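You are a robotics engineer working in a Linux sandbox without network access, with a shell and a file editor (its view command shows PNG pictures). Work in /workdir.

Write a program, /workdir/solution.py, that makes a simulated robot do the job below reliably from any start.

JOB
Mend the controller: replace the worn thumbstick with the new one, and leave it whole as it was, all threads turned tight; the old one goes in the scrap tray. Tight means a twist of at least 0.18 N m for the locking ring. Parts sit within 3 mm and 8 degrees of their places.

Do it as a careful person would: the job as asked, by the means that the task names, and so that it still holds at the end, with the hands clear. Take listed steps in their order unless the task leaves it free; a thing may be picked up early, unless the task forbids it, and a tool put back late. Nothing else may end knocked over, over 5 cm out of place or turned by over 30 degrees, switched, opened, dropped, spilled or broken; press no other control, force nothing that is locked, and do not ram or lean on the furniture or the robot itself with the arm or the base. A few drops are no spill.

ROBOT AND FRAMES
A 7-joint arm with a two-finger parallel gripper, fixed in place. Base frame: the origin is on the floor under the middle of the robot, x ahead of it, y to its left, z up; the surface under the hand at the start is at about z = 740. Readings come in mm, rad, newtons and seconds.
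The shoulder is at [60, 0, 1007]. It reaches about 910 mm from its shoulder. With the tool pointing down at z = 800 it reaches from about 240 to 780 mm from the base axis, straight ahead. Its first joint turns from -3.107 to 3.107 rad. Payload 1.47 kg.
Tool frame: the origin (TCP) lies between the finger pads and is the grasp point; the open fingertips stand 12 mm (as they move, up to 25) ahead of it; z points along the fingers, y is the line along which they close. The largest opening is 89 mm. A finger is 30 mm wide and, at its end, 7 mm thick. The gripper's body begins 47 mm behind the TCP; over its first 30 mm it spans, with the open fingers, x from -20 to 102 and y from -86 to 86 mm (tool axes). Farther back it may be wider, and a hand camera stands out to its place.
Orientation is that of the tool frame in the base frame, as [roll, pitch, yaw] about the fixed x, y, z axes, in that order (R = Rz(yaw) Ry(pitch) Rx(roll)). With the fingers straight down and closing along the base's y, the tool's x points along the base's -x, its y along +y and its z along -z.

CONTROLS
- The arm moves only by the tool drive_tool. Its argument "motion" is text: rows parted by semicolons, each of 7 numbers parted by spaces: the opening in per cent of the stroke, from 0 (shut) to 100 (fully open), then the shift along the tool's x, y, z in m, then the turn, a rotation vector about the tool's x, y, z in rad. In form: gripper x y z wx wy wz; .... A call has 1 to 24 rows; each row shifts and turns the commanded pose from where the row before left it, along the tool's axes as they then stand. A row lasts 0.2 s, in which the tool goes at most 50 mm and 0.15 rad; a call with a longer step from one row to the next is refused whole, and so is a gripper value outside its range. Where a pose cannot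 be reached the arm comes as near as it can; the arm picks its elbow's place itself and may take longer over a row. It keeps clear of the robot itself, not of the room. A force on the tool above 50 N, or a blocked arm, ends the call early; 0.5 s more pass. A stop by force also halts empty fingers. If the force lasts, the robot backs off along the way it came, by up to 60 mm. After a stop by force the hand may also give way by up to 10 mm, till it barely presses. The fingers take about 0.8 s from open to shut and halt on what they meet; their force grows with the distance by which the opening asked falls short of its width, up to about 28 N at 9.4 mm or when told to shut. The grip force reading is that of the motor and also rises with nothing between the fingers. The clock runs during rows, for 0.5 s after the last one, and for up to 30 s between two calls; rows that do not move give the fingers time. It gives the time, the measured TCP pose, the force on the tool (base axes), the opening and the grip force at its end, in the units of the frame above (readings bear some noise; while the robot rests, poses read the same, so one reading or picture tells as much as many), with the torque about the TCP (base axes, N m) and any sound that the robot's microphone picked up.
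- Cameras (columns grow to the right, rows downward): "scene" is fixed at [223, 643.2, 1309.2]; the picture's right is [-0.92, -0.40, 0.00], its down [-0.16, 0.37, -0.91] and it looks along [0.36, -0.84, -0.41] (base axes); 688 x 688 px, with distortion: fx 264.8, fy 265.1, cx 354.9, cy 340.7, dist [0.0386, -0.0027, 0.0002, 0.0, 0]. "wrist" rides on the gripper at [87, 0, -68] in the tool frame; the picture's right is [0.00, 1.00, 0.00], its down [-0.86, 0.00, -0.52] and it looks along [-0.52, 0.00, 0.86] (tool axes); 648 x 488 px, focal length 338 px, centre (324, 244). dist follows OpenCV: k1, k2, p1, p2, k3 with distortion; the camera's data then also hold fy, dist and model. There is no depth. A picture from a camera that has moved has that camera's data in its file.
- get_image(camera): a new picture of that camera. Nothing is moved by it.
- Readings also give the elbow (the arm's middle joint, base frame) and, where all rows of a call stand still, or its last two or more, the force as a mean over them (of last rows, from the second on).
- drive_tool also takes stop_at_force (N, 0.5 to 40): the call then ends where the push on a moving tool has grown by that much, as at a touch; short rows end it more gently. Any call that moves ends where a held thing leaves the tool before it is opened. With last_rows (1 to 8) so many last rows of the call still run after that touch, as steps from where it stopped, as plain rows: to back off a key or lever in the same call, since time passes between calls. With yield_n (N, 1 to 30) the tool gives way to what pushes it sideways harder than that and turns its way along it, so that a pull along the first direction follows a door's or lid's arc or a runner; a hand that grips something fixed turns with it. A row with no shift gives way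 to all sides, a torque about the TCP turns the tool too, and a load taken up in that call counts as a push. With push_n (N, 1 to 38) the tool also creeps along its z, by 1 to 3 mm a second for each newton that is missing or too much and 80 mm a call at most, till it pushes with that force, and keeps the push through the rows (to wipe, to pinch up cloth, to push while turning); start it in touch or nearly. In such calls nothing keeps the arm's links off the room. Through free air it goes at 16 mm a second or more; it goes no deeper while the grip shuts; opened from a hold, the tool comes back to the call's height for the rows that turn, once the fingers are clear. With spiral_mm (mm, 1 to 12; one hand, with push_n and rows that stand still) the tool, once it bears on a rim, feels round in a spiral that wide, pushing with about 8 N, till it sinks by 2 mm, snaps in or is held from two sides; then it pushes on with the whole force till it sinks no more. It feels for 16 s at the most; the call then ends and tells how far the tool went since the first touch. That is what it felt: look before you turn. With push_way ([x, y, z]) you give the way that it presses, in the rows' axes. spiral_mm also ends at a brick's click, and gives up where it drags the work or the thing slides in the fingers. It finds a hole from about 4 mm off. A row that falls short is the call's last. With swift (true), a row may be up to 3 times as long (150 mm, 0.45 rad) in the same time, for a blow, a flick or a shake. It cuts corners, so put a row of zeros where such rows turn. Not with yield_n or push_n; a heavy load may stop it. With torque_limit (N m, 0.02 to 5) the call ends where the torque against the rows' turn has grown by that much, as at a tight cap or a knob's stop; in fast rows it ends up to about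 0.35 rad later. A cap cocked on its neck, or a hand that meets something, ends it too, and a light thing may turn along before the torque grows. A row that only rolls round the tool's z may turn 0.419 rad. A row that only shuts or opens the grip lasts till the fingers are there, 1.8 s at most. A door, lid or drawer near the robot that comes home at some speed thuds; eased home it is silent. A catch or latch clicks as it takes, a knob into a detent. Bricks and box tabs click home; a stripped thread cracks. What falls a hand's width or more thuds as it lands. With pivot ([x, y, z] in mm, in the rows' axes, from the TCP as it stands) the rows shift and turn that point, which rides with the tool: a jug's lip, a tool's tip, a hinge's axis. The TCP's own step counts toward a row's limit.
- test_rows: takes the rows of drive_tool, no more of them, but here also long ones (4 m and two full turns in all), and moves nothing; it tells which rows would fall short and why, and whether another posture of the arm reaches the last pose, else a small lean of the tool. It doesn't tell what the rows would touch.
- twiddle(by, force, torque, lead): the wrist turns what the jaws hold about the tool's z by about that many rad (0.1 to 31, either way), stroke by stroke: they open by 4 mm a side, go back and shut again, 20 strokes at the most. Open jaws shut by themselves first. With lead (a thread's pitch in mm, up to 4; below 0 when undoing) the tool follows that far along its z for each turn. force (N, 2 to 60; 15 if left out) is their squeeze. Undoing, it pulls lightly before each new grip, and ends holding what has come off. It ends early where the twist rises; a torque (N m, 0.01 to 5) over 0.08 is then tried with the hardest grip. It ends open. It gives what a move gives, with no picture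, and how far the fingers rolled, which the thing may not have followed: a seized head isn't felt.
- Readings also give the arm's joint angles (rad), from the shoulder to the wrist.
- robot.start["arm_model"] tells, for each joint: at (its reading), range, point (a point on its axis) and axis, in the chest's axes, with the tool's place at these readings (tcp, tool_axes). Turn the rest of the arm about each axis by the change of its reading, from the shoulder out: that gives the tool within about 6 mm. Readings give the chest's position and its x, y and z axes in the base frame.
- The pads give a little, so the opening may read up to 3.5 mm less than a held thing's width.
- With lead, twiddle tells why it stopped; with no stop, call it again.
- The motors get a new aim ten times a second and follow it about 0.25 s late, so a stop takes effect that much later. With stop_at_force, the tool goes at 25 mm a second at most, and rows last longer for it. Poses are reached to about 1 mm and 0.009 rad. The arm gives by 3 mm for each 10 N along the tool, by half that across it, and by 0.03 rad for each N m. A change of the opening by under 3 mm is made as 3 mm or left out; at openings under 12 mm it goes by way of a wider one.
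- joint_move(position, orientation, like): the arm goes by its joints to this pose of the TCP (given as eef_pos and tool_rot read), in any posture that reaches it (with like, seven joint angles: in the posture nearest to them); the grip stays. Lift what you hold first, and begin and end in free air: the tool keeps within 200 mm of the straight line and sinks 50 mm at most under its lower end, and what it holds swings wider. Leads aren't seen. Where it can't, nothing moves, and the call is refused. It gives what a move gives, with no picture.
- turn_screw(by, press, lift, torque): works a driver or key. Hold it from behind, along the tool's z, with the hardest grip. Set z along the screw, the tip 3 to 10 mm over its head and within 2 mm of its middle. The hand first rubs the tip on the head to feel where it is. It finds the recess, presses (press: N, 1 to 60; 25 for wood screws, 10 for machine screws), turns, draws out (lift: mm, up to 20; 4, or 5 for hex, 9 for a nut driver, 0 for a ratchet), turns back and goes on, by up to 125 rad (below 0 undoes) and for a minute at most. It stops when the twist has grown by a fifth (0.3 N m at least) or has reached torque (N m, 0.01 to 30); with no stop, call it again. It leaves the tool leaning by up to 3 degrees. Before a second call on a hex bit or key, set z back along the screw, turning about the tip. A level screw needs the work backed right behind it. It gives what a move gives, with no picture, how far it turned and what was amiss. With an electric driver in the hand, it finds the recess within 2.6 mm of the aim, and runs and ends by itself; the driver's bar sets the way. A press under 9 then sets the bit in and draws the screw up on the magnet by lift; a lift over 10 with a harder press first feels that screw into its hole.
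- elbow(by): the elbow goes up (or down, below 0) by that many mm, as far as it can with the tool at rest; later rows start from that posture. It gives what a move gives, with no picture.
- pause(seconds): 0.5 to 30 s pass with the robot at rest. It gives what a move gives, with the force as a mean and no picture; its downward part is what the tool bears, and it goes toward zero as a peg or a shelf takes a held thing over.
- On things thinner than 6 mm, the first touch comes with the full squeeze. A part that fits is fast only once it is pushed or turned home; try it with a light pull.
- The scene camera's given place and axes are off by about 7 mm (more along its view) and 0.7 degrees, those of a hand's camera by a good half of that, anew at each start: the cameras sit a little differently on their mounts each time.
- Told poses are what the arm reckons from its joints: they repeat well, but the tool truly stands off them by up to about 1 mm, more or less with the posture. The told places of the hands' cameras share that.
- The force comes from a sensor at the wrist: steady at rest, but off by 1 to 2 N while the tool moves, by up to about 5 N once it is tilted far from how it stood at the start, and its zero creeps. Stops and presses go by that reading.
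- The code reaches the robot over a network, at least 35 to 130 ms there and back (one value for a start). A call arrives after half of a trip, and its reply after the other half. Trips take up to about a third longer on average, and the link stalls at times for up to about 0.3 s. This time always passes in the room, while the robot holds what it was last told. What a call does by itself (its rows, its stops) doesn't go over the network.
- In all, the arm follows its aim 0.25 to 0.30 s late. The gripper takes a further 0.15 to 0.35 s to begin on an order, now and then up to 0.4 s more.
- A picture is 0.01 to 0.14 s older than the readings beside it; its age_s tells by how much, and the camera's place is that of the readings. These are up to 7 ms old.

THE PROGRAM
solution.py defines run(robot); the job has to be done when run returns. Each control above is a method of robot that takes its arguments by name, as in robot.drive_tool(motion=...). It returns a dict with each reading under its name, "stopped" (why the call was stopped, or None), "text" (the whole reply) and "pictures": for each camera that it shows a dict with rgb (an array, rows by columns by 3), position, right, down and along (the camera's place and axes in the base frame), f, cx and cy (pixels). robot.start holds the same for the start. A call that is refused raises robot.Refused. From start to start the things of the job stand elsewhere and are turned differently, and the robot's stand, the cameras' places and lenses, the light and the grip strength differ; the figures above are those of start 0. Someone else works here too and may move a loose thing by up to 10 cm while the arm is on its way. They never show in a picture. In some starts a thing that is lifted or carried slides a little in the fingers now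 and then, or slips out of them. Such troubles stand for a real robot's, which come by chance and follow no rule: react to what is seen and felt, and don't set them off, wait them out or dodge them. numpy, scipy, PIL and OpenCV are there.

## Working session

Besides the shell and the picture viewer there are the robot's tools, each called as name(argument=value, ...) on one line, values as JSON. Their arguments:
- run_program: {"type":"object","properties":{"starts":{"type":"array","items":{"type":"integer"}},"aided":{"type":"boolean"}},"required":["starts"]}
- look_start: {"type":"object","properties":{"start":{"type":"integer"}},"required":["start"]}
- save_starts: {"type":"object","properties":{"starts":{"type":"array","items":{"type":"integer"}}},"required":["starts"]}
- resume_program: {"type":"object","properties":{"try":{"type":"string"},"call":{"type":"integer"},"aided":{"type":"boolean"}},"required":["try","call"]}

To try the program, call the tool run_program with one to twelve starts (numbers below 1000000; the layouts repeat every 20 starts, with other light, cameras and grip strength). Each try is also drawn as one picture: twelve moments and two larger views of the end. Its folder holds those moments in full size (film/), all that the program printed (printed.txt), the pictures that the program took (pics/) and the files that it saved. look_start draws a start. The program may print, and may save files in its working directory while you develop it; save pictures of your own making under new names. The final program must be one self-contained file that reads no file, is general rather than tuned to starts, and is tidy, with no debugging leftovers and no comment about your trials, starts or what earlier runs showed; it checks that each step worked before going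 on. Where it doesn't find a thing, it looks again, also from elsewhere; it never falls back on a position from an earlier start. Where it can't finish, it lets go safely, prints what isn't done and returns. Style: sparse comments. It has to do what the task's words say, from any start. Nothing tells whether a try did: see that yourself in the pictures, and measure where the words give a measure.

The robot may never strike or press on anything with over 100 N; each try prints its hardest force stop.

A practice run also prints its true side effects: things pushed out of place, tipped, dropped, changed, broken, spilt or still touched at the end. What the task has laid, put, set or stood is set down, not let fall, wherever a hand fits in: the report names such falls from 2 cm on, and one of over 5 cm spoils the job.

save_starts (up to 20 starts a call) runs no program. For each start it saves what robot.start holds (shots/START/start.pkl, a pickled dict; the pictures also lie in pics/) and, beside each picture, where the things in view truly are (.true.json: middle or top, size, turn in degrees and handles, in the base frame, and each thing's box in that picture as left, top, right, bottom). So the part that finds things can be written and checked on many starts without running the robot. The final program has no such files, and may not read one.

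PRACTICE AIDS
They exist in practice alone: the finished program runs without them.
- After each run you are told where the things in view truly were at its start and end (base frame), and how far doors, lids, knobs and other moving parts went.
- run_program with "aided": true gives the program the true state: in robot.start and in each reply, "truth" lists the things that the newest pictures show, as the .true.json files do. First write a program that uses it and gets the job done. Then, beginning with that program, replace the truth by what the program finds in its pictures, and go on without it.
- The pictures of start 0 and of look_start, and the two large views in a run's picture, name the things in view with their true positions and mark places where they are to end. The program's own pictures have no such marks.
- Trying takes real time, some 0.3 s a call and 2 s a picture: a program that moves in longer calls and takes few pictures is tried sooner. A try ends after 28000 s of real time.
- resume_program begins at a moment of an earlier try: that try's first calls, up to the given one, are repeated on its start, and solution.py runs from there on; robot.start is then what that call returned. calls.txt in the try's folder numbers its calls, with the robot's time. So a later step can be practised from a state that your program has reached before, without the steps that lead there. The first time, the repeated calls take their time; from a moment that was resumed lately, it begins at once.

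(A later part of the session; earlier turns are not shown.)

```bash
cd /workdir && cat src/job.py | head -420
```

```text
# ---------------------------------------------------------------- the arm

SHOULDER = np.array([60.0, 0.0])
UPRIGHT_REACH = 708


class Stuck(Exception):
    pass


class Dropped(Exception):
    pass


def wrap(angle, period=2 * np.pi):
    return (angle + period / 2) % period - period / 2 if period else 0.0


def bearing(point):
    return np.arctan2(point[1] - SHOULDER[1], point[0] - SHOULDER[0])


def hand(position, heading, lean=0.0):
    """A tool pose with the fingers down and the camera on the heading's side, raised by the lean."""
    return pose(position, heading * Z) @ pose(turn=np.pi * X) @ pose(turn=lean * Y)


def heading_of(tool):
    """Counted so that going from one heading to another never winds the wrist past its stop."""
    ahead = bearing(tool[:3, 3])
    return ahead + wrap(np.arctan2(tool[0, 1], -tool[1, 1]) - ahead)


def turn_between(A, B):
    return Rotation.from_matrix(A[:3, :3].T @ B[:3, :3]).as_rotvec()


def distance(A, B):
    return np.linalg.norm(A[:3, 3] - B[:3, 3])


class Arm:
    def __init__(self, robot):
        self.robot, self.opening, self.holding = robot, 100.0, False
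        self.read(robot.start)
        self.aim = self.tool

    def read(self, reply):
        self.tool = pose(reply['eef_pos'], Rotation.from_euler('xyz', reply['tool_rot']).as_rotvec())
        self.width, self.twist = reply['gripper_width'], reply['ft_torque'][2]
        self.force = np.array(reply.get('mean force', reply['ft_force']))

    def drive(self, rows, **options):
        motion = '; '.join(' '.join(f'{v:.4f}' for v in (self.opening, *row)) for row in rows)
        reply = self.robot.drive_tool(motion=motion, **options)
        self.read(reply)
        if reply['stopped']:
            self.aim = self.tool
        if self.holding and self.width < 8:
            self.holding = False
            raise Dropped
        if reply['stopped'] and not options:
            raise Stuck('the arm was stopped on its way')
        return bool(reply['stopped'])

    def go(self, goal, step=30.0, turn=0.135, rest=0, **options):
        """Moves in a straight line; tells whether one of the given stops ended the move."""
        start, rows = self.aim, []
        swing = heading_of(goal) - heading_of(start)
        lean = turn_between(pose(turn=swing * Z) @ start, goal)
        count = int(max(distance(start, goal) / step, (abs(swing) + np.linalg.norm(lean)) / turn)) + 1
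        for share in np.arange(1, count + 1) / count:
            T = pose(turn=share * swing * Z) @ start @ pose(turn=share * lean)
            T[:3, 3] = start[:3, 3] + share * (goal[:3, 3] - start[:3, 3])
            row = np.round([*apply(inv(self.aim), T[:3, 3]) / 1000, *turn_between(self.aim, T)], 4)
            self.aim = self.aim @ pose(1000 * row[:3], row[3:])
            rows.append(row)
        rows += [np.zeros(6)] * rest
        return any(self.drive(rows[i:i + 24], **options) for i in range(0, len(rows), 24))

    def creep(self, goal, force=3.0, step=1.5):
        """Goes on from where the tool truly is, which takes out the joints' play; tells whether it touched."""
        self.aim, before = self.tool, self.force
        return self.go(goal, step=step, stop_at_force=force) or self.force[2] - before[2] > force

    def set_width(self, width):
        self.opening = min(100.0, width / 0.888)

    def grip(self, width):
        self.set_width(width)
        self.holding = False
        self.drive([np.zeros(6)])

    def unfold(self, goal):
        ahead = bearing(goal[:3, 3])
        try:
            self.read(self.robot.joint_move(
                position=goal[:3, 3].tolist(), orientation=Rotation.from_matrix(goal[:3, :3]).as_euler('xyz').tolist(),
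                like=[float(ahead), 0.3, 0.0, 1.5, 0.0, 1.2, float(ahead - heading_of(goal))]))
            self.aim = goal if distance(self.tool, goal) < 3 else self.tool
        except self.robot.Refused:
            self.go(goal)


# ---------------------------------------------------------------- the job

BOARD_HEIGHT = 30.0
PITCH = 2.0
STROKE = np.radians([-50, 70])
TIGHT = 0.33
BACK = pose([0, 0, -50])


class Job:
    def __init__(self, robot):
        self.robot, self.arm = robot, Arm(robot)
        self.ring, self.plate, self.new, self.worn, self.whole = make_parts()
        self.stack = [self.worn, self.plate, self.ring]
        self.table, self.heading = 740.0, np.pi / 2
        self.mount, self.grey = np.eye(4), None
        self.seat = self.tray = self.held = self.in_hand = None
        self.bare = np.zeros(FLOOR_PLAN.shape[:2], bool)

    # ------------------------------------------------------------ looking

    def look(self):
        picture = self.robot.get_image(camera='wrist')['pictures']['wrist']
        if self.grey is None:
            self.grey = np.median(picture['rgb'][:300, 100:-100].reshape(-1, 3), 0).astype(np.float32)
        return View(picture, self.arm.tool, self.arm.width, self.grey, self.mount)

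    def travel(self, goal):
        """Goes to a pose by way of a height at which hand and load clear everything."""
        def raised(T):
            return moved(T, Z * max(0.0, self.table + 112 - T[2, 3]))

        for T in (raised(self.arm.aim), raised(goal), goal):
            if distance(T, self.arm.aim) > 0.5 or np.linalg.norm(turn_between(T, self.arm.aim)) > 0.01:
                self.arm.go(T)

    def lookout(self, angle, radius=540):
        position = SHOULDER + radius * np.array([np.cos(angle), np.sin(angle)])
        return hand([*position, self.table + 290], angle + np.radians(85))

    def tour(self, first=None):
        """Pictures of the whole table from high up, beginning near the given point."""
        angles = np.radians([48, 36, 22, 6, -10, -26, -42, 62])
        if first is not None:
            angles = sorted(angles, key=lambda a: abs(a - bearing(first) - 0.1))
        for radius in (540, 430):
            for angle in angles:
                self.travel(self.lookout(angle, radius))
                yield self.look()

    def survey(self):
        self.arm.unfold(self.lookout(np.radians(48)))
        levels = {self.whole: self.table + BOARD_HEIGHT, self.new: self.table + TRAY_FLOOR}
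        sightings = {part: [] for part in levels}
        for view in self.tour():
            self.bare |= bare_table(view, self.table)
            for part, level in levels.items():
                if part.pose is None:
                    part.pose = seen_before(find(part, view, level), sightings[part])
            if self.tray is None:
                self.tray = find_tray(view, self.table)
            missing = [part.name for part in levels if part.pose is None] + ['scrap tray'] * (self.tray is None)
            if not missing:
                break
        else:
            raise Stuck('could not find the ' + ' or the '.join(missing))
        self.seat = self.whole.pose
        aside = bearing(self.seat[:3, 3]) + np.radians(80)
        self.heading = aside + wrap(yaw_of(self.seat) - aside, np.pi / 2)

    def touch_table(self):
        self.arm.set_width(0)
        tool = hand([*self.free_spot(), self.table + tip_ahead(0)], self.heading)
        self.travel(moved(tool, 22 * Z))
        if not self.arm.creep(moved(tool, -14 * Z), 2.5):
            raise Stuck('did not feel the table')
        self.table = self.arm.tool[2, 3] - tip_ahead(0)

    def calibrate(self):
        """Finds how the camera truly sits, by looking at the controller from several sides."""
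        self.arm.set_width(89)
        level, sightings = self.table + BOARD_HEIGHT, []
        for swing, height in ((0, 115), (STROKE[0], 85), (STROKE[1], 85), (0, 80)):
            self.travel(hand([*self.seat[:2, 3], level + height], self.heading + swing))
            view = self.look()
            found = find(self.whole, view, self.seat[2, 3], self.seat[:3, 3], 60)
            if found:
                self.seat = found[0][1]
                sightings.append((view, self.seat))
        if len(sightings) < 3:
            raise Stuck('could not see the controller from close by')
        self.mount, seat, error = calibrate(self.whole.shape, sightings, level)
        self.set_seat(seat)
        if error > 0.8:
            raise Stuck('the views of the controller do not agree')

    def set_seat(self, seat):
        self.seat = seat
        for part in self.stack:
            part.pose = seat @ pose(part.place)

    def see_controller(self, view):
        """Updates the controller's pose, as it has some play in its cradle."""
        quality, T = best_fit(assembly(self.stack), [self.seat], view, grid(X, Y, 4, 1),
                              [2, 2, 0.1, 0.001, 0.001, 0.03])
        if quality > 0.35:
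            self.set_seat(pose([*T[:2, 3], self.seat[2, 3]], yaw_of(T) * Z))
        return quality > 0.35

    def see(self, part, view, radius):
        """Updates the part's pose if it shows within that radius of where it was."""
        if part in self.stack:
            return self.see_controller(view)
        view.screens += [(assembly(self.stack), self.seat), self.tray]
        fits = [best_fit(part.shape, [part.pose], view, grid(X, Y, 13.5, 1.5), [4, 4, 3, 0.02, 0.02, 0.1])]
        if fits[0][0] < 0.75:
            fits += [f for level in self.levels(part.pose) for f in find(part, view, level, part.pose[:3, 3], radius)]
        quality, T = max(fits, key=lambda f: f[0])
        if quality > AGREE and coloured_as(part, T, view):
            part.pose = T
            return True
        return False

    def levels(self, T):
        return self.table + np.array([1, 17, 33] if distance(T, self.seat) < 200 else [1])

    def hunt(self, part):
        """Looks for a part that is not where it was: first all round that place, then everywhere."""
        def nearby():
            for swing in (0, 1.0, -0.8):
                self.travel(hand([*within(part.pose[:2, 3], 640), self.table + 190], self.heading + swing))
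                yield self.look()

        self.arm.set_width(89)
        sightings = []
        for view in chain(nearby(), self.tour(part.pose[:3, 3])):
            if part in self.stack:
                if self.see_controller(view):
                    return
                continue
            view.screens += [(assembly(self.stack), self.seat), self.tray]
            T = seen_before([f for level in self.levels(part.pose) for f in find(part, view, level)], sightings)
            if T is not None:
                part.pose = T
                return
        raise Stuck(f'could not find the {part.name}')

    def see_in_hand(self, view):
        """Updates the pose of the held part in the hand."""
        part, spread, before = self.held, [3, 3, 3, 0.05, 0.05, 0.05], view.tool @ self.in_hand
        x, _, z = view.tool[:3, :3].T
        quality, T = best_fit(part.shape, [before], view, grid(x, z, 2, 1), spread)
        if quality < 0.75:
            waist = apply(self.in_hand, part.waist * Z)
            swung = [view.tool @ pose(waist, a * Y) @ moved(self.in_hand, -waist) for a in np.linspace(-0.9, 0.9, 13)]
            rival, U = best_fit(part.shape, swung, view, grid(x, z, 18, 1.5), spread, 5)
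            if rival > max(0.65, quality + 0.15) and coloured_as(part, U, view):
                quality, T = rival, U
        if quality > AGREE:
            self.in_hand = inv(view.tool) @ keep_depth(T, before, view, Z * part.height / 2)
        view.screens.append((part.shape, view.tool @ self.in_hand))
        return quality > AGREE

    def see_tray(self):
        """A picture from over the scrap tray, which is sought anew if it has been moved."""
        for _ in range(3):
            place = self.tray[1][:3, 3]
            self.travel(hand([*within(place[:2], 690), self.table + 155], self.heading) @ pose(-25 * X))
            view = self.look()
            close = find_tray(view, self.table)
            tray = close or next(filter(None, (find_tray(v, self.table) for v in self.tour(place))), None)
            self.tray = tray or self.tray
            if close:
                return view
        raise Stuck('could not find the scrap tray')

    def free_spot(self):
        """Bare table near the controller, on the robot's side of it."""
        free = self.bare.copy()
        for part in (self.ring, self.plate, self.new, self.worn):
            if part.pose is not None and part is not self.held:
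                free &= np.linalg.norm(FLOOR_PLAN - part.pose[:2, 3], axis=-1) > part.size / 2
        free &= np.linalg.norm(FLOOR_PLAN - self.tray[1][:2, 3], axis=-1) > 65
        room = CELL * cv2.distanceTransform(free.astype(np.uint8), cv2.DIST_L2, 5)
        reach = np.linalg.norm(FLOOR_PLAN - SHOULDER, axis=-1)
        limit = min(600, np.linalg.norm(self.seat[:2, 3] - SHOULDER) - 50)
        cost = np.linalg.norm(FLOOR_PLAN - self.seat[:2, 3], axis=-1) + 10 * np.maximum(0, 70 - room)
        cost[(reach < 340) | (reach > limit) | (room < 45)] = np.inf
        if np.isinf(cost.min()):
            raise Stuck('found no free place on the table')
        return FLOOR_PLAN.reshape(-1, 2)[cost.argmin()]

    # ------------------------------------------------------------ taking and putting

    def grip_pose(self, part, swing=0.0):
        T, lean, bite = part.pose, 0.0, part.bite
        waist = apply(T, Z * (part.waist if tilt_of(T) < 135 else 5))
        ahead = bearing(waist)
        heading = self.heading + np.clip(wrap(yaw_of(T) - yaw_of(self.seat), part.period), -0.9, 1.1) + swing
        if 12 < tilt_of(T) < 168:
            heading, bite = ahead + wrap(np.arctan2(T[1, 2], T[0, 2]) + 2 * swing - ahead), min(bite, 6)
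        elif np.linalg.norm(waist[:2] - SHOULDER) > UPRIGHT_REACH:
            heading, lean, bite = ahead, np.radians(30), min(bite, 5)
        tool = hand(waist, np.clip(heading, ahead - 2.9, ahead + 2.9), lean) @ pose(Z * bite)
        tool = moved(tool, Z * max(0.0, self.table + 1.5 + 12 * np.sin(lean) - tool[2, 3]))
        return tool @ pose(-Z * tip_ahead(part.width))

    def pick(self, part):
        arm, blocked = self.arm, 0
        for _ in range(10):
            swing, before = (0, 0, np.pi / 2, -np.pi / 2)[blocked % 4], part.pose
            arm.set_width(part.width + 16)
            self.travel(self.grip_pose(part, swing) @ BACK)
            if not self.see(part, self.look(), 130):
                self.hunt(part)
            if distance(part.pose, before) > 15:
                blocked = 0
                continue
            tool = self.grip_pose(part, swing)
            if distance(tool @ BACK, arm.tool) > 15 or np.linalg.norm(turn_between(tool, arm.tool)) > 0.2:
                continue
            arm.go(tool @ pose(-32 * Z))
            if any(arm.creep(tool @ pose(-gap * Z), 5, 2.5) for gap in (10, 0)):
                blocked += 1
            elif self.close_on(part):
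                if part in self.stack:
                    self.stack.remove(part)
                return
            arm.go(arm.aim @ BACK)
        raise Stuck(f'could not take the {part.name}')

    def close_on(self, part):
        arm, before, view = self.arm, part.pose, self.look()
        if not self.see(part, view, 25) or distance(part.pose, before) > 5:
            return False
        part.pose = settle(part.pose, view, [self.table, self.table + TRAY_FLOOR * (part is self.new)])
        arm.grip(0)
        if not -3 < arm.width - part.width < 7:
            arm.grip(part.width + 16)
            return False
        self.hold(part)
        return True

    def hold(self, part):
        self.held, self.in_hand, self.arm.holding = part, inv(self.arm.tool) @ part.pose, True
        self.in_hand[1, 3] -= apply(self.in_hand, part.waist * Z)[1]

    def release(self):
        part, arm = self.held, self.arm
        part.pose, self.held = arm.tool @ self.in_hand, None
        arm.grip(arm.width + 14)
        arm.go(arm.aim @ BACK, step=15)

    def tool_for(self, target):
        """The tool pose that brings the held part to the target, as near the usual heading as it allows."""
        tool = target @ inv(self.in_hand)
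        off = wrap(heading_of(tool) - self.heading)
        return target @ pose(turn=Z * (wrap(off, self.held.period) - off)) @ inv(self.in_hand)

    def stance(self, point):
        """The tool pose that stands the held part on the point, as upright as the hand can get it."""
        part, ahead = self.held, bearing(point)
        axis = self.in_hand[:3, 2]
        lean = np.clip(wrap(np.arctan2(axis[0], -axis[2]) - 1.3) + 1.3, -0.35, 1.22)
        if part is self.worn and abs(lean) > 0.6:
            lean = 0.0
        if abs(lean) > 0.2:
            heading = np.clip(heading_of(self.arm.aim), ahead - 0.7, ahead + 0.7)
        else:
            heading = heading_of(self.tool_for(pose(point, yaw_of(self.seat) * Z)))
            heading = np.clip(self.heading + np.clip(wrap(heading - self.heading), -0.9, 1.1), ahead, ahead + 2.8)
        tool = hand((0, 0, 0), heading, lean)
        body = apply(tool @ self.in_hand, wire(part.shape, X, 3.0)[0])
        return moved(tool, point - np.array([*body.mean(0)[:2], body[:, 2].min()]))

    def set_down(self, point):
        arm = self.arm
        self.travel(moved(self.stance(point), 35 * Z))
        if self.held is not self.worn:
            self.see_in_hand(self.look())
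        tool = self.stance(point)
        arm.go(moved(tool, 22 * Z))
        if not arm.creep(moved(tool, -13 * Z)):
            raise Stuck(f'felt no support under the {self.held.name}')
        self.release()

    def park(self, part):
        self.set_down(np.array([*self.free_spot(), self.table]))
        return self.see(part, self.look(), 60) and abs(part.pose[2, 3] - self.table) < 14

    def scrap(self, part):
        self.see_tray()
        self.set_down(self.tray[1][:3, 3])
        return self.is_scrapped()

    def is_scrapped(self):
        self.arm.set_width(89)
        view, ((floor,), T) = self.see_tray(), self.tray
        return any(np.all(abs(apply(inv(T), np.r_[p, 0])[:2]) + 6 < floor[3][2:])
                   for p in spots(self.worn, view, T[2, 3]))

    def well_held(self):
        part, tool = self.held, self.tool_for(self.target(self.held))
        x, _, z = apply(self.in_hand, part.waist * Z) + [0, 0, part.bite - tip_ahead(part.width)]
        return abs(x) < 7 and z > -3.5 and tilt_of(tool) > 172 and -1.0 < heading_of(tool) - self.heading < 1.2

    def target(self, part):
        """Where the part comes to rest when put on; the ring rests on the start of its thread."""
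        return self.seat @ pose(part.place) @ pose(Z * 2 * PITCH * (part is self.ring))

    def insert(self, part):
        """Puts the held part on the controller, or on the table if it has to be taken afresh."""
        if self.well_held() and self.see_both():
            self.travel(self.hover())
```

```bash
cd /workdir && sed -n '421,900p' src/job.py; cat dev/build.sh dev/hooks.py dev/x_drop.py
```

```text
            for doubt in (1.0, 1.5, 2.0):
                if not (self.see_in_hand(self.look()) and self.well_held()):
                    break
                if self.feel_in(doubt):
                    self.release()
                    return self.is_seated(part, self.target(part))
                self.arm.go(self.hover(), step=10)
        self.park(part)
        return False

    def see_both(self):
        """Looks at the controller past the held part; tells whether that part is still well held."""
        for back, swing in ((35, 0), (50, -0.5), (50, 0.6)):
            self.travel(hand([*self.seat[:2, 3], self.table + 114], self.heading + swing) @ pose(-back * X))
            view = self.look()
            seen = self.see_in_hand(view)
            if self.see_controller(view) and seen:
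                return self.well_held()
        return False

    def hover(self):
        return moved(self.tool_for(self.target(self.held)), Z * (self.held.entry + 9))

    def feel_in(self, doubt):
        """Lowers the held part; where it catches, lifts it a little and tries the likeliest spot left."""
        arm, part = self.arm, self.held
        tool, offsets = self.tool_for(self.target(part)), grid(X, Y, 4, 0.25)
        chance, gaps = np.exp(-0.5 * np.sum(offsets ** 2, 1) / doubt ** 2), (part.entry + 3, part.entry / 2 + 3)
        for _ in range(5):
            for gap in (*gaps, -3):
                if arm.creep(moved(tool, offsets[chance.argmax()] + Z * gap), step=1.0):
                    break
            miss = arm.tool[:3, 3] - tool[:3, 3]
            if miss[2] < 1.5:
                return True
            chance *= 1 - 0.85 * np.exp(-np.sum((offsets - miss)[:, :2] ** 2, 1) / 1.6)
            gaps = miss[2] + 3.5, miss[2] + 1.5
        return False

    def is_seated(self, part, target):
        view = self.look()
        view.screens.append((assembly([p for p in self.stack if p is not part]), self.seat))
        guess = target @ pose(turn=Z * wrap(yaw_of(part.pose) - yaw_of(target), part.period))
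        quality, T = best_fit(part.shape, [moved(guess, Z * z) for z in (0, 3, 6)], view, grid(X, Y, 4, 1),
                              [2, 2, 3, 0.03, 0.03, 0.05])
        if quality < AGREE:
            return False
        part.pose, off = T, inv(target) @ T
        if np.hypot(*off[:2, 3]) > 4.5 or abs(off[2, 3]) > 2 or tilt_of(off) > 5:
            return False
        if part not in self.stack:
            self.stack.append(part)
        return True

    def handle(self, part, deliver):
        """Takes the part and delivers it, anew if it slips out or does not end up right."""
        for _ in range(7):
            try:
                if self.held is not part:
                    self.pick(part)
                if deliver(part):
                    return
            except Dropped:
                self.note_drop()
        raise Stuck(f'could not put the {part.name} in its place')

    def take_out(self):
        """If the worn thumbstick goes astray once it is out, mending goes on and it is sought again at the end."""
        try:
            self.handle(self.worn, self.scrap)
        except Stuck:
            if self.worn in self.stack or self.held:
                raise

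    def note_drop(self):
        part, self.held = self.held, None
        part.pose = pose([*apply(self.arm.tool, self.in_hand[:3, 3])[:2], self.table])

    # ------------------------------------------------------------ the thread

    def take_ring(self, swing):
        """Shuts the fingers on the ring where it sits, just clear of the controller's handle."""
        arm = self.arm
        tool = hand([*self.seat[:2, 3], self.seat[2, 3] + 6.6 + tip_ahead(self.ring.width)], self.heading + swing)
        if distance(arm.aim, tool) > 10:
            arm.set_width(self.ring.width + 14)
            self.travel(moved(tool, 30 * Z))
            if any(arm.creep(moved(tool, Z * gap), 5, 2.5) for gap in (10, 0)):
                raise Stuck('could not reach the locking ring')
            arm.aim = arm.tool
        else:
            arm.grip(self.ring.width + 12)
            arm.go(tool)
        free = arm.force[2], arm.twist
        arm.grip(0)
        if abs(arm.width - self.ring.width) > 3:
            raise Stuck('the fingers missed the locking ring')
        return tool, *free

    def unscrew(self):
        arm, swing = self.arm, STROKE[1] - STROKE[0]
        for stroke in range(1, 16):
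            tool, free_force, _ = self.take_ring(STROKE[0])
            tool = tool @ pose(-Z * PITCH * swing / (2 * np.pi), -Z * swing)
            arm.go(tool)
            if stroke < 7:
                continue
            self.ring.pose = self.target(self.ring)
            self.hold(self.ring)
            arm.go(moved(tool, 5 * Z), step=1.5, rest=4)
            if free_force - arm.force[2] < 0.7:
                self.stack.remove(self.ring)
                return
            arm.go(tool, step=1.5)
            self.held = None
        raise Stuck('the locking ring does not come off')

    def screw_on(self):
        arm, swing = self.arm, STROKE[1] - STROKE[0]
        for _ in range(12):
            tool, _, _ = self.take_ring(STROKE[1])
            tool = tool @ pose(Z * (0.4 + PITCH * swing / (2 * np.pi)), Z * swing)
            if arm.go(tool, turn=0.09, torque_limit=0.15):
                return True
        return False

    def tighten(self):
        """Turns in small steps until the ring resists with enough twist."""
        arm = self.arm
        tool, _, free_twist = self.take_ring(0.5)
        twists = []
        while len(twists) < 45 and max(twists, default=0) < TIGHT:
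            arm.go(tool @ pose(turn=Z * 0.02 * (len(twists) + 1)), rest=2)
            twists.append(arm.twist - free_twist)
        return max(twists) > 0.75 * TIGHT

    def lock(self):
        for _ in range(3):
            self.handle(self.ring, self.insert)
            tight = self.screw_on() and self.tighten()
            self.arm.grip(self.ring.width + 14)
            self.arm.go(self.arm.aim @ BACK, step=15)
            if self.is_seated(self.ring, self.seat @ pose(self.ring.place)) and tight:
                return
            self.unscrew()
            self.handle(self.ring, self.park)
        raise Stuck('the locking ring does not turn tight')

    # ------------------------------------------------------------ all of it

    def steps(self):
        return [('find everything', self.survey),
                ('feel the table', self.touch_table),
                ('measure the controller', self.calibrate),
                ('unscrew the locking ring', self.unscrew),
                ('lay the locking ring aside', lambda: self.handle(self.ring, self.park)),
                ('take off the face plate', lambda: self.handle(self.plate, self.park)),
                ('take out the worn thumbstick', self.take_out),
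                ('fit the new thumbstick', lambda: self.handle(self.new, self.insert)),
                ('put the face plate back', lambda: self.handle(self.plate, self.insert)),
                ('screw the locking ring tight', self.lock),
                ('leave the worn thumbstick in the scrap tray', lambda: self.is_scrapped() or self.handle(self.worn, self.scrap))]

    def withdraw(self):
        """Sets down whatever is held and takes the hand clear."""
        if self.held is not None:
            with suppress(Stuck, Dropped, self.robot.Refused):
                self.park(self.held)
        with suppress(Stuck, self.robot.Refused):
            self.arm.grip(self.arm.width + 14)
            self.travel(self.lookout(bearing(self.arm.tool[:3, 3]), 450))


def seen_before(found, sightings):
    """The pose that two views agree on, if any; printed pictures of parts shift between views."""
    agreed = [(q + r, T) for q, T in found for r, U in sightings if np.hypot(*(T - U)[:2, 3]) < 14]
    sightings += found
    return max(agreed, key=lambda f: f[0], default=(0, None))[1]


def within(point, radius):
    return SHOULDER + (point - SHOULDER) * min(1.0, radius / np.linalg.norm(point - SHOULDER))


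def run(robot):
    job = Job(robot)
    steps = job.steps()
    try:
        while steps:
            steps[0][1]()
            steps.pop(0)
        print('The controller is mended.')
    except (Stuck, Dropped, robot.Refused) as trouble:
        print(f'Stopped: {trouble}. Not done: ' + '; '.join(name for name, _ in steps) + '.')
    job.withdraw()
#!/bin/bash
# build.sh [extra dev files...] ; "final" = no hooks
cd /workdir
if [ "$1" = final ]; then cat src/vision.py src/job.py > solution.py; else cat src/vision.py src/job.py dev/hooks.py "$@" > solution.py; fi
python3 -m py_compile solution.py && wc -l solution.py


# ==== dev instrumentation
import builtins as _b, json as _json, traceback as _tb, time as _time
np.set_printoptions(precision=2, suppress=True, linewidth=200)
_f = open('log.txt', 'w'); _T = {}; _N = [0]; _meta = []; _job = [None]
def _log(*a): _b.print(*a, file=_f, flush=True)
class _Proxy:
    def __init__(s, r): s._r = r; s.start = r.start; s.Refused = r.Refused
    def __getattr__(s, n):
        def call(**k):
            r = getattr(s._r, n)(**k); _N[0] += 1
            for t in r.get('truth') or []:
                if 'centre' in t: _T[t['name']] = t
            if n == 'get_image':
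                j = _job[0]
                _meta.append(dict(call=_N[0], tool=j.arm.tool.tolist(), w=j.arm.width, mount=j.mount.tolist(), table=j.table, seat=None if j.seat is None else j.seat.tolist(), stack=[p.name for p in j.stack],
                                  held=j.held and j.held.name, in_hand=None if j.in_hand is None else j.in_hand.tolist(), poses={p.name: p.pose.tolist() for p in (j.ring, j.plate, j.new, j.worn) if p.pose is not None}, tray=j.tray and [j.tray[0], j.tray[1].tolist()], truth=r.get('truth')))
                _json.dump(_meta, open('meta.json', 'w')); _log('   #%d pic' % _N[0], len(_meta) - 1)
            else:
                a = _job[0].arm
                extra = [l[:160] for l in r['text'].split('\n') if l.split(':')[0] not in ('time','eef_pos','tool_rot','ft_force','ft_torque','gripper_width','grasp_force','joint angles','elbow','chest position','chest axes',"joints allow a turn about the tool's z of", 'mean force') and not l.startswith('truth') and l != r['stopped']]
                _log('   #%d' % _N[0], 't%.0f' % r['time'], r['eef_pos'], r['tool_rot'], 'e', np.round(r['eef_pos'] - a.aim[:3, 3], 1), 'F', r.get('mean force', r['ft_force']), 'T', r['ft_torque'], 'w', r['gripper_width'], *[f'{x}={v}' for x, v in k.items() if x not in ('motion', 'like', 'position', 'orientation')],
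                     ('STOP ' + r['stopped'][:70].replace('the force on the tool changed by as much as was ask', 'touch')) if r['stopped'] else '', *['>> ' + e for e in extra])
            return r
        return call
def _err(name, T, period=None):
    t = _T.get(name)
    if t is None or T is None: return ''
    h = {'locking ring': 6.2, 'face plate': 9}.get(name, 14.6)
    return 'ERR %s yaw %.1f tilt %.1f/%s' % (np.round(apply(T, h * Z) - t['centre'], 1), np.degrees(wrap(yaw_of(T) - np.radians(t['yaw'] + 90), np.pi / 2)) if 'ring' not in name else 0, tilt_of(T), t['tilt'])
_Q = []
_bf = best_fit
def best_fit(*a, **k):
    r = _bf(*a, **k); _Q.append(round(float(r[0]), 2)); return r
def _d(T): return None if T is None else '%s y%.1f t%.1f' % (np.round(T[:3, 3], 1), np.degrees(yaw_of(T)), tilt_of(T))
def _wrapm(name, after=None):
    f = getattr(Job, name)
    def g(s, *a, **k):
        p = [x.name for x in a if isinstance(x, Part)]
        if after is None: _log(name.upper(), *p)
        del _Q[:]
        try: r = f(s, *a, **k)
        except BaseException as e:
            _log('!!', name, *p, type(e).__name__, e); raise
        if after: _log(' ', name, *p, r if isinstance(r, (bool, np.bool_)) else '', _Q[:8], after(s, *a))
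        elif r is not None: _log(' =', name, r)
        return r
    setattr(Job, name, g)
for _n in 'pick park scrap insert feel_in unscrew screw_on tighten hunt withdraw'.split(): _wrapm(_n)
_wrapm('survey', lambda s: (_d(s.seat), _d(s.new.pose), s.tray[1][:2, 3], np.degrees(s.heading)))
_wrapm('touch_table', lambda s: s.table)
_wrapm('calibrate', lambda s: (_d(s.seat), s.mount[:3, 3], _err('face plate', s.seat @ pose(s.plate.place))))
_wrapm('see_controller', lambda s, v: (_d(s.seat), _T.get('controller body', {}).get('centre'), _T.get('controller body', {}).get('yaw')))
_wrapm('see', lambda s, p, v, r: (_d(p.pose), _err(p.name, p.pose)))
_wrapm('see_in_hand', lambda s, v: (np.round(apply(s.in_hand, s.held.waist * Z) + [0, 0, s.held.bite - tip_ahead(s.held.width)], 1), np.round(np.degrees(s.in_hand[:2, 2]), 1), _err(s.held.name, v.tool @ s.in_hand)))
_wrapm('is_seated', lambda s, p, t: (_d(inv(t) @ p.pose), _err(p.name, p.pose)))
_wrapm('hold', lambda s, p: (np.round(apply(s.in_hand, p.waist * Z) + [0, 0, p.bite - tip_ahead(p.width)], 1), _err(p.name, s.arm.tool @ s.in_hand)))
_wrapm('is_scrapped', lambda s: s.tray[1][:2, 3])
_init = Job.__init__
def _newinit(s, r): _job[0] = s; _init(s, r)
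Job.__init__ = _newinit
_run = run
def run(robot):
    t = _time.process_time()
    try: _run(_Proxy(robot))
    except Exception: _log(_tb.format_exc()); _b.print('EXC', _tb.format_exc()[-300:])
    _log('cpu %.0f' % (_time.process_time() - t))
_rng = [None]; _plan = {}; _carried = [0.0]; _count = {}
_hold = Job.hold
def _hold2(s, part):
    _hold(s, part)
    if _rng[0] is None:
        r = _rng[0] = np.random.default_rng(int(s.robot.start['pictures']['wrist']['rgb'].sum()) + SEED)
        for group in PLANS: _plan[group[r.integers(len(group))]] = r.uniform(30, 330)
        _log('PLAN', _plan)
    n = _count[part.name] = _count.get(part.name, 0) + 1
    _carried[0] = 0.0
    s.arm.trouble = _plan.pop((part.name, 'off' if part in s.stack else 'on'), None)
Job.hold = _hold2
_drive = Arm.drive
def _drive2(s, rows, **o):
    if s.holding and getattr(s, 'trouble', None) and not o:
        for k, row in enumerate(rows):
            _carried[0] += 1000 * np.linalg.norm(row[:3])
            if _carried[0] > s.trouble:
                s.trouble = None; w = min(100, (s.width + 8) / 0.888)
                R = [(0, *r) for r in rows[:max(0, k - 1)]] + [(w, *r) for r in rows[max(0, k - 1):k + 1]] + [(w, 0, 0, 0, 0, 0, 0)] * 4 + [(0,) * 7] * 4
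                s.read(s.robot.drive_tool(motion='; '.join(' '.join(f'{v:.4f}' for v in r) for r in R[-24:])))
                s.aim = s.tool; s.holding = False; _log('PROVOKED', s.tool[:3, 3])
                raise Dropped
    return _drive(s, rows, **o)
Arm.drive = _drive2
SEED = 0
PLANS = [[('locking ring', 'off'), ('face plate', 'off'), ('worn thumbstick', 'off')], [('locking ring', 'on'), ('face plate', 'on'), ('new thumbstick', 'on')]]
```

```bash
cd /workdir && dev/build.sh final; cat dev/story.sh dev/sum.sh dev/replay.py
```

```text
1067 solution.py
#!/bin/bash
# story.sh RUN [from-regex] [n]
sed -n "/${2:-PLAN}/,\$p" /workdir/runs/$1/log.txt | awk '/ pic /{p=$3; next} /STOP/&&!/torque/{print "    stop", $1, $3,$4,$5, substr($0,match($0,/ e \[/),22); next} /^   #/{next} /^  see|seated|scrapped/{print "p" p, $0; next} {print}' | sed 's/array//g; s/thumbstick/stick/; s/locking //; s/face //' | tr -s ' ' | cut -c1-${4:-150} | head -${3:-40}
#!/bin/bash
# sum.sh PREFIX : short summary of the logs of a batch
for d in /workdir/runs/$1_start*; do
  echo "== $(basename $d) $(grep -o 't[0-9]* ' $d/log.txt | tail -1) pics $(grep -c ' pic ' $d/log.txt) picks $(grep -c '^PICK' $d/log.txt) feel $(grep -c ^FEEL $d/log.txt) touches $(sed -n "/^FEEL/,/= feel/p" $d/log.txt | grep -c STOP) hunts $(grep -c '^HUNT' $d/log.txt) | $(tail -n 3 $d/printed.txt | cut -c1-150 | tr '\n' ' ')"
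  grep -nE '^!!|False|Traceback|Error|>>' $d/log.txt | grep -v 'see_in_hand False' | cut -c1-170 | head -${2:-6}
done
import sys,glob,json,numpy as np,cv2
from data import loadpic,draw,sheet
exec(open('/workdir/src/vision.py').read()+open('/workdir/src/job.py').read())
np.set_printoptions(precision=2,suppress=True,linewidth=180)
class Rep:
    def __init__(s,name):
        s.d='/workdir/runs/'+name; s.meta=json.load(open(s.d+'/meta.json'))
        s.files=sorted(glob.glob(s.d+'/pics/*wrist.png'))[1:]
        s.grey=np.median(loadpic(s.files[0])['rgb'][:300,100:-100].reshape(-1,3),0).astype(np.float32)
    def view(s,i):
        m=s.meta[i]; return View(loadpic(s.files[i]),np.array(m['tool']),m['w'],s.grey,np.array(m['mount']))
    def job(s,i):
        m=s.meta[i]; j=Job.__new__(Job); j.ring,j.plate,j.new,j.worn,j.whole=make_parts(); P={p.name:p for p in (j.ring,j.plate,j.new,j.worn)}
        j.stack=[P[n] for n in m['stack']]; j.table=m['table']; j.seat=m['seat'] and np.array(m['seat']); j.held=P.get(m['held']); j.in_hand=m['in_hand'] and np.array(m['in_hand']); j.heading=np.pi/2
        j.tray=m.get('tray') and ([tuple(p) for p in m['tray'][0]],np.array(m['tray'][1]))
        for n,T in m['poses'].items(): P[n].pose=np.array(T)
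        return j
ring,plate,new,worn,whole=make_parts()
```

run_program(starts=[101,102,104,107,111,118])

```text
start 101: the program ran to its end; ended at 400 s after 231 calls; force stops 0; side effects: none; picture: runs/023_start101/film.png
truly, at the start (base frame, mm): new thumbstick middle [687.0, 368.0, 759.0], turned -49.0 degrees; face plate middle [675.0, 200.0, 784.0], turned -90.0 degrees; locking ring middle [675.0, 200.0, 777.0], turned -90.0 degrees; worn thumbstick middle [680.0, 200.0, 785.0], turned -90.0 degrees; scrap tray top [675.0, -20.0, 744.0], turned -90.0 degrees; scrap tray middle [675.0, -20.0, 752.0], turned -90.0 degrees; controller body middle [637.0, 200.0, 763.0], turned -90.0 degrees
truly, at the end (base frame, mm): face plate middle [676.0, 199.0, 784.0], turned -94.0 degrees; locking ring middle [675.0, 200.0, 777.0], turned -50.0 degrees; worn thumbstick middle [676.0, -23.0, 759.0], turned -89.0 degrees; scrap tray top [675.0, -20.0, 744.0], turned -90.0 degrees; scrap tray middle [675.0, -20.0, 752.0], turned -90.0 degrees; controller body middle [637.0, 201.0, 763.0], turned -92.0 degrees
The controller is mended.

start 102: the program ran to its end; ended at 385 s after 222 calls; force stops 0; side effects: none; picture: runs/023_start102/film.png
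truly, at the start (base frame, mm): new thumbstick middle [614.0, 376.0, 759.0], turned -75.0 degrees; face plate middle [725.0, 200.0, 784.0], turned -90.0 degrees; locking ring middle [725.0, 200.0, 777.0], turned -90.0 degrees; worn thumbstick middle [730.0, 200.0, 785.0], turned -90.0 degrees; scrap tray top [725.0, -20.0, 744.0], turned -90.0 degrees
truly, at the end (base frame, mm): new thumbstick middle [730.0, 199.0, 785.0], turned -92.0 degrees; face plate middle [725.0, 199.0, 784.0], turned -92.0 degrees; locking ring middle [725.0, 199.0, 777.0], turned -48.0 degrees; worn thumbstick middle [725.0, -24.0, 759.0], turned -90.0 degrees; scrap tray top [725.0, -20.0, 744.0], turned -90.0 degrees; scrap tray middle [725.0, -20.0, 752.0], turned -90.0 degrees; controller body middle [687.0, 201.0, 763.0], turned -92.0 degrees
The controller is mended.

start 104: the program ran to its end; ended at 400 s after 219 calls; force stops 0; side effects: none; picture: runs/023_start104/film.png
truly, at the start (base frame, mm): new thumbstick middle [715.0, 324.0, 759.0], turned -81.0 degrees; face plate middle [675.0, 150.0, 784.0], turned -90.0 degrees; locking ring middle [675.0, 150.0, 777.0], turned -90.0 degrees; worn thumbstick middle [680.0, 150.0, 785.0], turned -90.0 degrees; scrap tray top [675.0, -70.0, 744.0], turned -90.0 degrees
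truly, at the end (base frame, mm): new thumbstick middle [679.0, 150.0, 785.0], turned -92.0 degrees; face plate middle [674.0, 149.0, 784.0], turned -92.0 degrees; locking ring middle [675.0, 150.0, 777.0], turned -51.0 degrees; worn thumbstick middle [674.0, -72.0, 759.0], turned -89.0 degrees; scrap tray top [675.0, -70.0, 744.0], turned -90.0 degrees; scrap tray middle [675.0, -70.0, 752.0], turned -90.0 degrees; controller body middle [637.0, 151.0, 763.0], turned -92.0 degrees
The controller is mended.

start 107: the program ran to its end; ended at 370 s after 201 calls; force stops 0; side effects: none; picture: runs/023_start107/film.png
truly, at the start (base frame, mm): new thumbstick middle [652.0, 380.0, 759.0], turned -124.0 degrees; face plate middle [725.0, 150.0, 784.0], turned -90.0 degrees; locking ring middle [725.0, 150.0, 777.0], turned -90.0 degrees; worn thumbstick middle [730.0, 150.0, 785.0], turned -90.0 degrees; scrap tray top [725.0, -70.0, 744.0], turned -90.0 degrees; scrap tray middle [725.0, -70.0, 752.0], turned -90.0 degrees
truly, at the end (base frame, mm): new thumbstick middle [729.0, 149.0, 785.0], turned -92.0 degrees; face plate middle [724.0, 149.0, 784.0], turned -93.0 degrees; locking ring middle [724.0, 149.0, 777.0], turned -51.0 degrees; worn thumbstick middle [725.0, -72.0, 759.0], turned -77.0 degrees; scrap tray top [725.0, -70.0, 744.0], turned -90.0 degrees; scrap tray middle [725.0, -70.0, 752.0], turned -90.0 degrees; controller body middle [686.0, 151.0, 763.0], turned -92.0 degrees
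The controller is mended.

start 111: the program ran to its end; ended at 384 s after 224 calls; force stops 0; side effects: none; picture: runs/023_start111/film.png
truly, at the start (base frame, mm): new thumbstick middle [667.0, 364.0, 759.0], turned -121.0 degrees; face plate middle [725.0, 200.0, 784.0], turned -90.0 degrees; locking ring middle [725.0, 200.0, 777.0], turned -90.0 degrees; worn thumbstick middle [730.0, 200.0, 785.0], turned -90.0 degrees; scrap tray top [725.0, -20.0, 744.0], turned -90.0 degrees; scrap tray middle [725.0, -20.0, 752.0], turned -90.0 degrees; controller body middle [687.0, 200.0, 763.0], turned -90.0 degrees
truly, at the end (base frame, mm): new thumbstick middle [730.0, 200.0, 785.0], turned -92.0 degrees; face plate middle [725.0, 200.0, 784.0], turned -91.0 degrees; locking ring middle [725.0, 200.0, 777.0], turned -43.0 degrees; worn thumbstick middle [724.0, -21.0, 759.0], turned -88.0 degrees; scrap tray top [725.0, -20.0, 744.0], turned -90.0 degrees; scrap tray middle [725.0, -20.0, 752.0], turned -90.0 degrees; controller body middle [687.0, 201.0, 763.0], turned -92.0 degrees
The controller is mended.

start 118: the program ran to its end; ended at 369 s after 210 calls; force stops 0; side effects: none; picture: runs/023_start118/film.png
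truly, at the start (base frame, mm): new thumbstick middle [653.0, 331.0, 759.0], turned -46.0 degrees; face plate middle [625.0, 200.0, 784.0], turned -90.0 degrees; locking ring middle [625.0, 200.0, 777.0], turned -90.0 degrees; worn thumbstick middle [630.0, 200.0, 785.0], turned -90.0 degrees; scrap tray top [625.0, -20.0, 744.0], turned -90.0 degrees; scrap tray middle [625.0, -20.0, 752.0], turned -90.0 degrees
truly, at the end (base frame, mm): new thumbstick middle [630.0, 200.0, 785.0], turned -91.0 degrees; face plate middle [625.0, 200.0, 784.0], turned -92.0 degrees; locking ring middle [625.0, 200.0, 777.0], turned -51.0 degrees; worn thumbstick middle [625.0, -21.0, 759.0], turned -89.0 degrees; scrap tray top [625.0, -20.0, 744.0], turned -90.0 degrees; scrap tray middle [625.0, -20.0, 752.0], turned -90.0 degrees; controller body middle [587.0, 201.0, 763.0], turned -92.0 degrees; leaflet middle [846.0, 184.0, 873.0], turned -93.0 degrees
The controller is mended.
```

```bash
cd /workdir && cp solution.py dev/fallback_023.py && dev/story.sh 022_start8 'PROVOKED \[624.7' 45 170
```

```text
PROVOKED [624.7 163.5 854.7]
!! insert new stick Dropped 
PICK new stick
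p22 see new stick True [0.0, 1.0, 1.0, 0.3, 0.15, 0.29, 1.0, 1.0] ('[634.7 101.7 747.3] y52.6 t92.7', 'ERR [-0.3 -3.6 -2.4] yaw -13.4 tilt 92.7/94')
p23 see new stick True [0.89] ('[635.1 104.1 748.9] y61.9 t93.2', 'ERR [ 0.1 -1.2 -0.9] yaw -4.1 tilt 93.2/94')
p24 see new stick True [0.71, 0.73, 0.3, 0.38] ('[635.3 104.6 749. ] y67.1 t93.3', 'ERR [ 0.4 -0.7 -0.9] yaw 1.1 tilt 93.3/94')
 hold new stick [] (([-0.5, 0. , 3.3]), 'ERR [ 0.1 -0.6 -0.9] yaw 1.1 tilt 93.3/94')
INSERT new stick
PARK new stick
p25 see_in_hand True [0.96] (([-0.9, 0.6, 3.2]), ([57.1, -0.4]), 'ERR [ 0.6 -1.9 -1.4] yaw 0.3 tilt 24.9/25')
 stop #142 [407.1, 201.2, 772.8] e [ 0.6 -0.1 12.3] F 
p26 see new stick True [0.62, 0.99, 0.99, 0.04, 0.99] ('[407.7 200.7 740.1] y78.9 t0.4', 'ERR [ 0.6 -1.3 -0.3] yaw -0.1 tilt 0.4/0')
 = park True
 = insert False
PICK new stick
p27 see new stick True [0.99] ('[407.5 201.1 740.4] y79.1 t0.2', 'ERR [ 0.5 -0.9 -0. ] yaw 0.1 tilt 0.2/0')
p28 see new stick True [0.99] ('[407.3 200.8 740.4] y79.2 t0.2', 'ERR [ 0.4 -1.2 0. ] yaw 0.2 tilt 0.2/0')
 hold new stick [] (([-0.3, -0. , 0. ]), 'ERR [ 0.3 -1.5 -0.4] yaw 0.2 tilt 0.2/0')
INSERT new stick
p29 see_in_hand True [0.94] (([-0.5, -0.2, -0.1]), ([ 0.1, -0. ]), 'ERR [ 0.1 -1.4 -0.2] yaw 0.2 tilt 0.2/0')
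p29 see_controller True [0.86] ('[624.3 198.4 770. ] y1.6 t0.0', [586.0, 199.0, 763.0], -89.0)
p30 see_in_hand True [0.91] (([ 0.3, -0.5, 0.2]), ([1.5, 0.1]), 'ERR [ 0.2 -1.8 0.2] yaw -0.1 tilt 1.6/0')
FEEL_IN
 stop #165 [609.3, 187.7, 818.6] e [-20.5 -10.1 10.9]
 stop #168 [607.7, 188.1, 818.2] e [-22.1 -9.8 10.5]
 stop #173 [608.3, 189.7, 818.3] e [-21.6 -8.2 10.6]
 stop #176 [607.8, 189.5, 818.3] e [-22. -8.4 10.6]
 stop #179 [608.0, 189.3, 818.7] e [-21.8 -8.6 11. ]
 = feel_in False
p31 see_in_hand True [0.95] (([ 0.1, -0.1, 0.3]), ([ 0.5, -0. ]), 'ERR [ 0.9 -1.7 -0. ] yaw -0.1 tilt 1.8/2')
FEEL_IN
 stop #184 [607.9, 190.1, 818.6] e [-21.5 -8.2 10.9]
 stop #187 [609.3, 191.8, 818.6] e [-20.1 -6.5 10.9]
 stop #190 [609.1, 190.5, 818.4] e [-20.3 -7.9 10.6]
 stop #192 [608.3, 191.3, 818.4] e [-21.1 -7. -1.5]
 = feel_in False
p32 see_in_hand True [0.98] (([-0.4, 0.3, -0.1]), ([0.3, 0.1]), 'ERR [ 0.9 -2.3 -0.1] yaw 0.8 tilt 1.8/2')
FEEL_IN
 stop #207 [608.1, 191.3, 818.3] e [-21. -7.5 10.9]
 stop #210 [607.9, 191.1, 818.4] e [-21.1 -7.8 11. ]
 stop #213 [606.9, 190.9, 818.4] e [-22.1 -7.9 11. ]
 = feel_in False
PARK new stick
p33 see_in_hand True [0.93] (([-0.3, -0.2, -0.1]), ([ 0.5, -0.3]), 'ERR [ 0.7 -1.5 0. ] yaw 0.5 tilt 1.9/2')
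 stop #225 [410.6, 195.1, 780.3] e [-9.6 -2.6 13.3] F 
```

```bash
cd /workdir && grep -nE '^   #(15[0-9]|16[0-8]) ' runs/022_start8/log.txt | cut -c1-200; ls runs/022_start8; sed -n '158,166p' runs/022_start8/calls.txt | cut -c1-250
```

```text
208:   #150 t273 [407.3, 200.8, 812.4] [3.136, 0.0, 1.37] e [-0.2 -0.2 -0. ] F [0.0, 0.0, -0.5] T [0.01, 0.01, 0.0] w 31.9 
209:   #151 t275 [406.9, 201.8, 790.4] [3.138, 0.0, 1.38] e [-0.5  0.7 -0. ] F [0.0, 0.1, -0.3] T [-0.02, 0.0, 0.01] w 31.9 stop_at_force=5 
210:   #152 t277 [407.5, 200.8, 780.0] [-3.14, 0.002, 1.379] e [ 0.  -0.3 -0.4] F [-0.2, 0.0, -0.3] T [0.0, -0.02, 0.0] w 31.9 stop_at_force=5 
211:   #153 pic 28
213:   #154 t278 [407.4, 200.8, 780.1] [-3.14, 0.002, 1.379] e [-0.1 -0.3 -0.3] F [-0.15, -0.04, -0.23] T [0.02, -0.01, -0.01] w 15.6 
216:   #155 t280 [407.5, 200.8, 852.7] [-3.14, 0.002, 1.379] e [ 0.  -0.3  0.7] F [0.1, -0.1, -0.4] T [0.0, 0.03, -0.01] w 15.6 
217:   #156 t282 [600.4, 168.1, 853.1] [-3.14, 0.002, 1.564] e [-24.9   5.   -0.9] F [-0.1, 0.2, -0.3] T [-0.01, 0.0, -0.01] w 15.6  >> out of reach, approached as far as the arm can: row 8 (row 8: th
218:   #157 pic 29
221:   #158 t283 [600.6, 169.1, 852.9] [-3.141, 0.003, 1.564] e [-28.9 -29.9   0.9] F [0.1, -0.2, -0.4] T [0.03, 0.04, -0.01] w 15.6  >> out of reach, approached as far as the arm can: row 1 (row 1: t
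222:   #159 t284 [600.8, 169.2, 827.9] [-3.141, 0.002, 1.564] e [-28.7 -29.9   1.6] F [0.3, 0.2, 0.0] T [-0.03, 0.05, 0.0] w 15.6 
223:   #160 pic 30
226:   #161 t288 [607.0, 178.9, 824.9] [3.126, -0.017, 1.574] e [-22.9 -18.9   4.2] F [-0.1, -0.1, -0.3] T [0.01, 0.0, 0.0] w 15.6 stop_at_force=3.0  >> out of reach, approached as far as the arm can:
227:   #162 t290 [606.8, 180.7, 824.0] [3.122, -0.014, 1.569] e [-23.1 -17.1   3.3] F [0.0, -0.1, -0.3] T [0.0, 0.02, -0.01] w 15.6 stop_at_force=3.0  >> out of reach, approached as far as the arm can
228:   #163 t295 [608.4, 185.6, 820.1] [3.117, -0.028, 1.586] e [-21.4 -12.3   2.9] F [-0.1, 0.1, -0.5] T [-0.02, 0.0, -0.01] w 15.6 stop_at_force=3.0  >> out of reach, approached as far as the arm ca
229:   #164 t297 [609.0, 187.2, 818.6] [3.117, -0.033, 1.588] e [-20.8 -10.7   1.4] F [0.0, 0.1, 0.4] T [-0.02, 0.02, 0.0] w 15.6 stop_at_force=3.0 
230:   #165 t299 [609.3, 187.7, 818.6] [3.117, -0.033, 1.588] e [-20.5 -10.1  10.9] F [0.0, 0.2, 0.1] T [-0.04, 0.03, 0.0] w 15.6 stop_at_force=3.0 STOP stopped in row 4: touche
231:   #166 t301 [608.7, 187.9, 818.6] [3.119, -0.031, 1.59] e [-21.2  -9.9  -3.5] F [0.0, 0.1, -0.2] T [-0.02, 0.02, 0.01] w 15.6 stop_at_force=3.0  >> out of reach, approached as far as the arm can:
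232:   #167 t302 [608.3, 187.5, 818.4] [3.121, -0.031, 1.59] e [-21.6 -10.3  -1.7] F [0.0, -0.1, 0.1] T [0.0, 0.01, -0.01] w 15.6 stop_at_force=3.0  >> out of reach, approached as far as the arm can: 
233:   #168 t304 [607.7, 188.1, 818.2] [3.122, -0.031, 1.592] e [-22.1  -9.8  10.5] F [-0.1, 0.1, 0.1] T [-0.01, 0.0, 0.0] w 15.6 stop_at_force=3.0 STOP stopped in row 4: touche
calls.txt
film
film.png
log.txt
meta.json
pics
printed.txt
solution.py
158 282.8 s drive_tool
159 283.7 s drive_tool
160 283.8 s get_image
161 288.4 s drive_tool
162 290.3 s drive_tool
163 294.9 s drive_tool
164 297.4 s drive_tool
165 299.1 s drive_tool
166 300.9 s drive_tool
```

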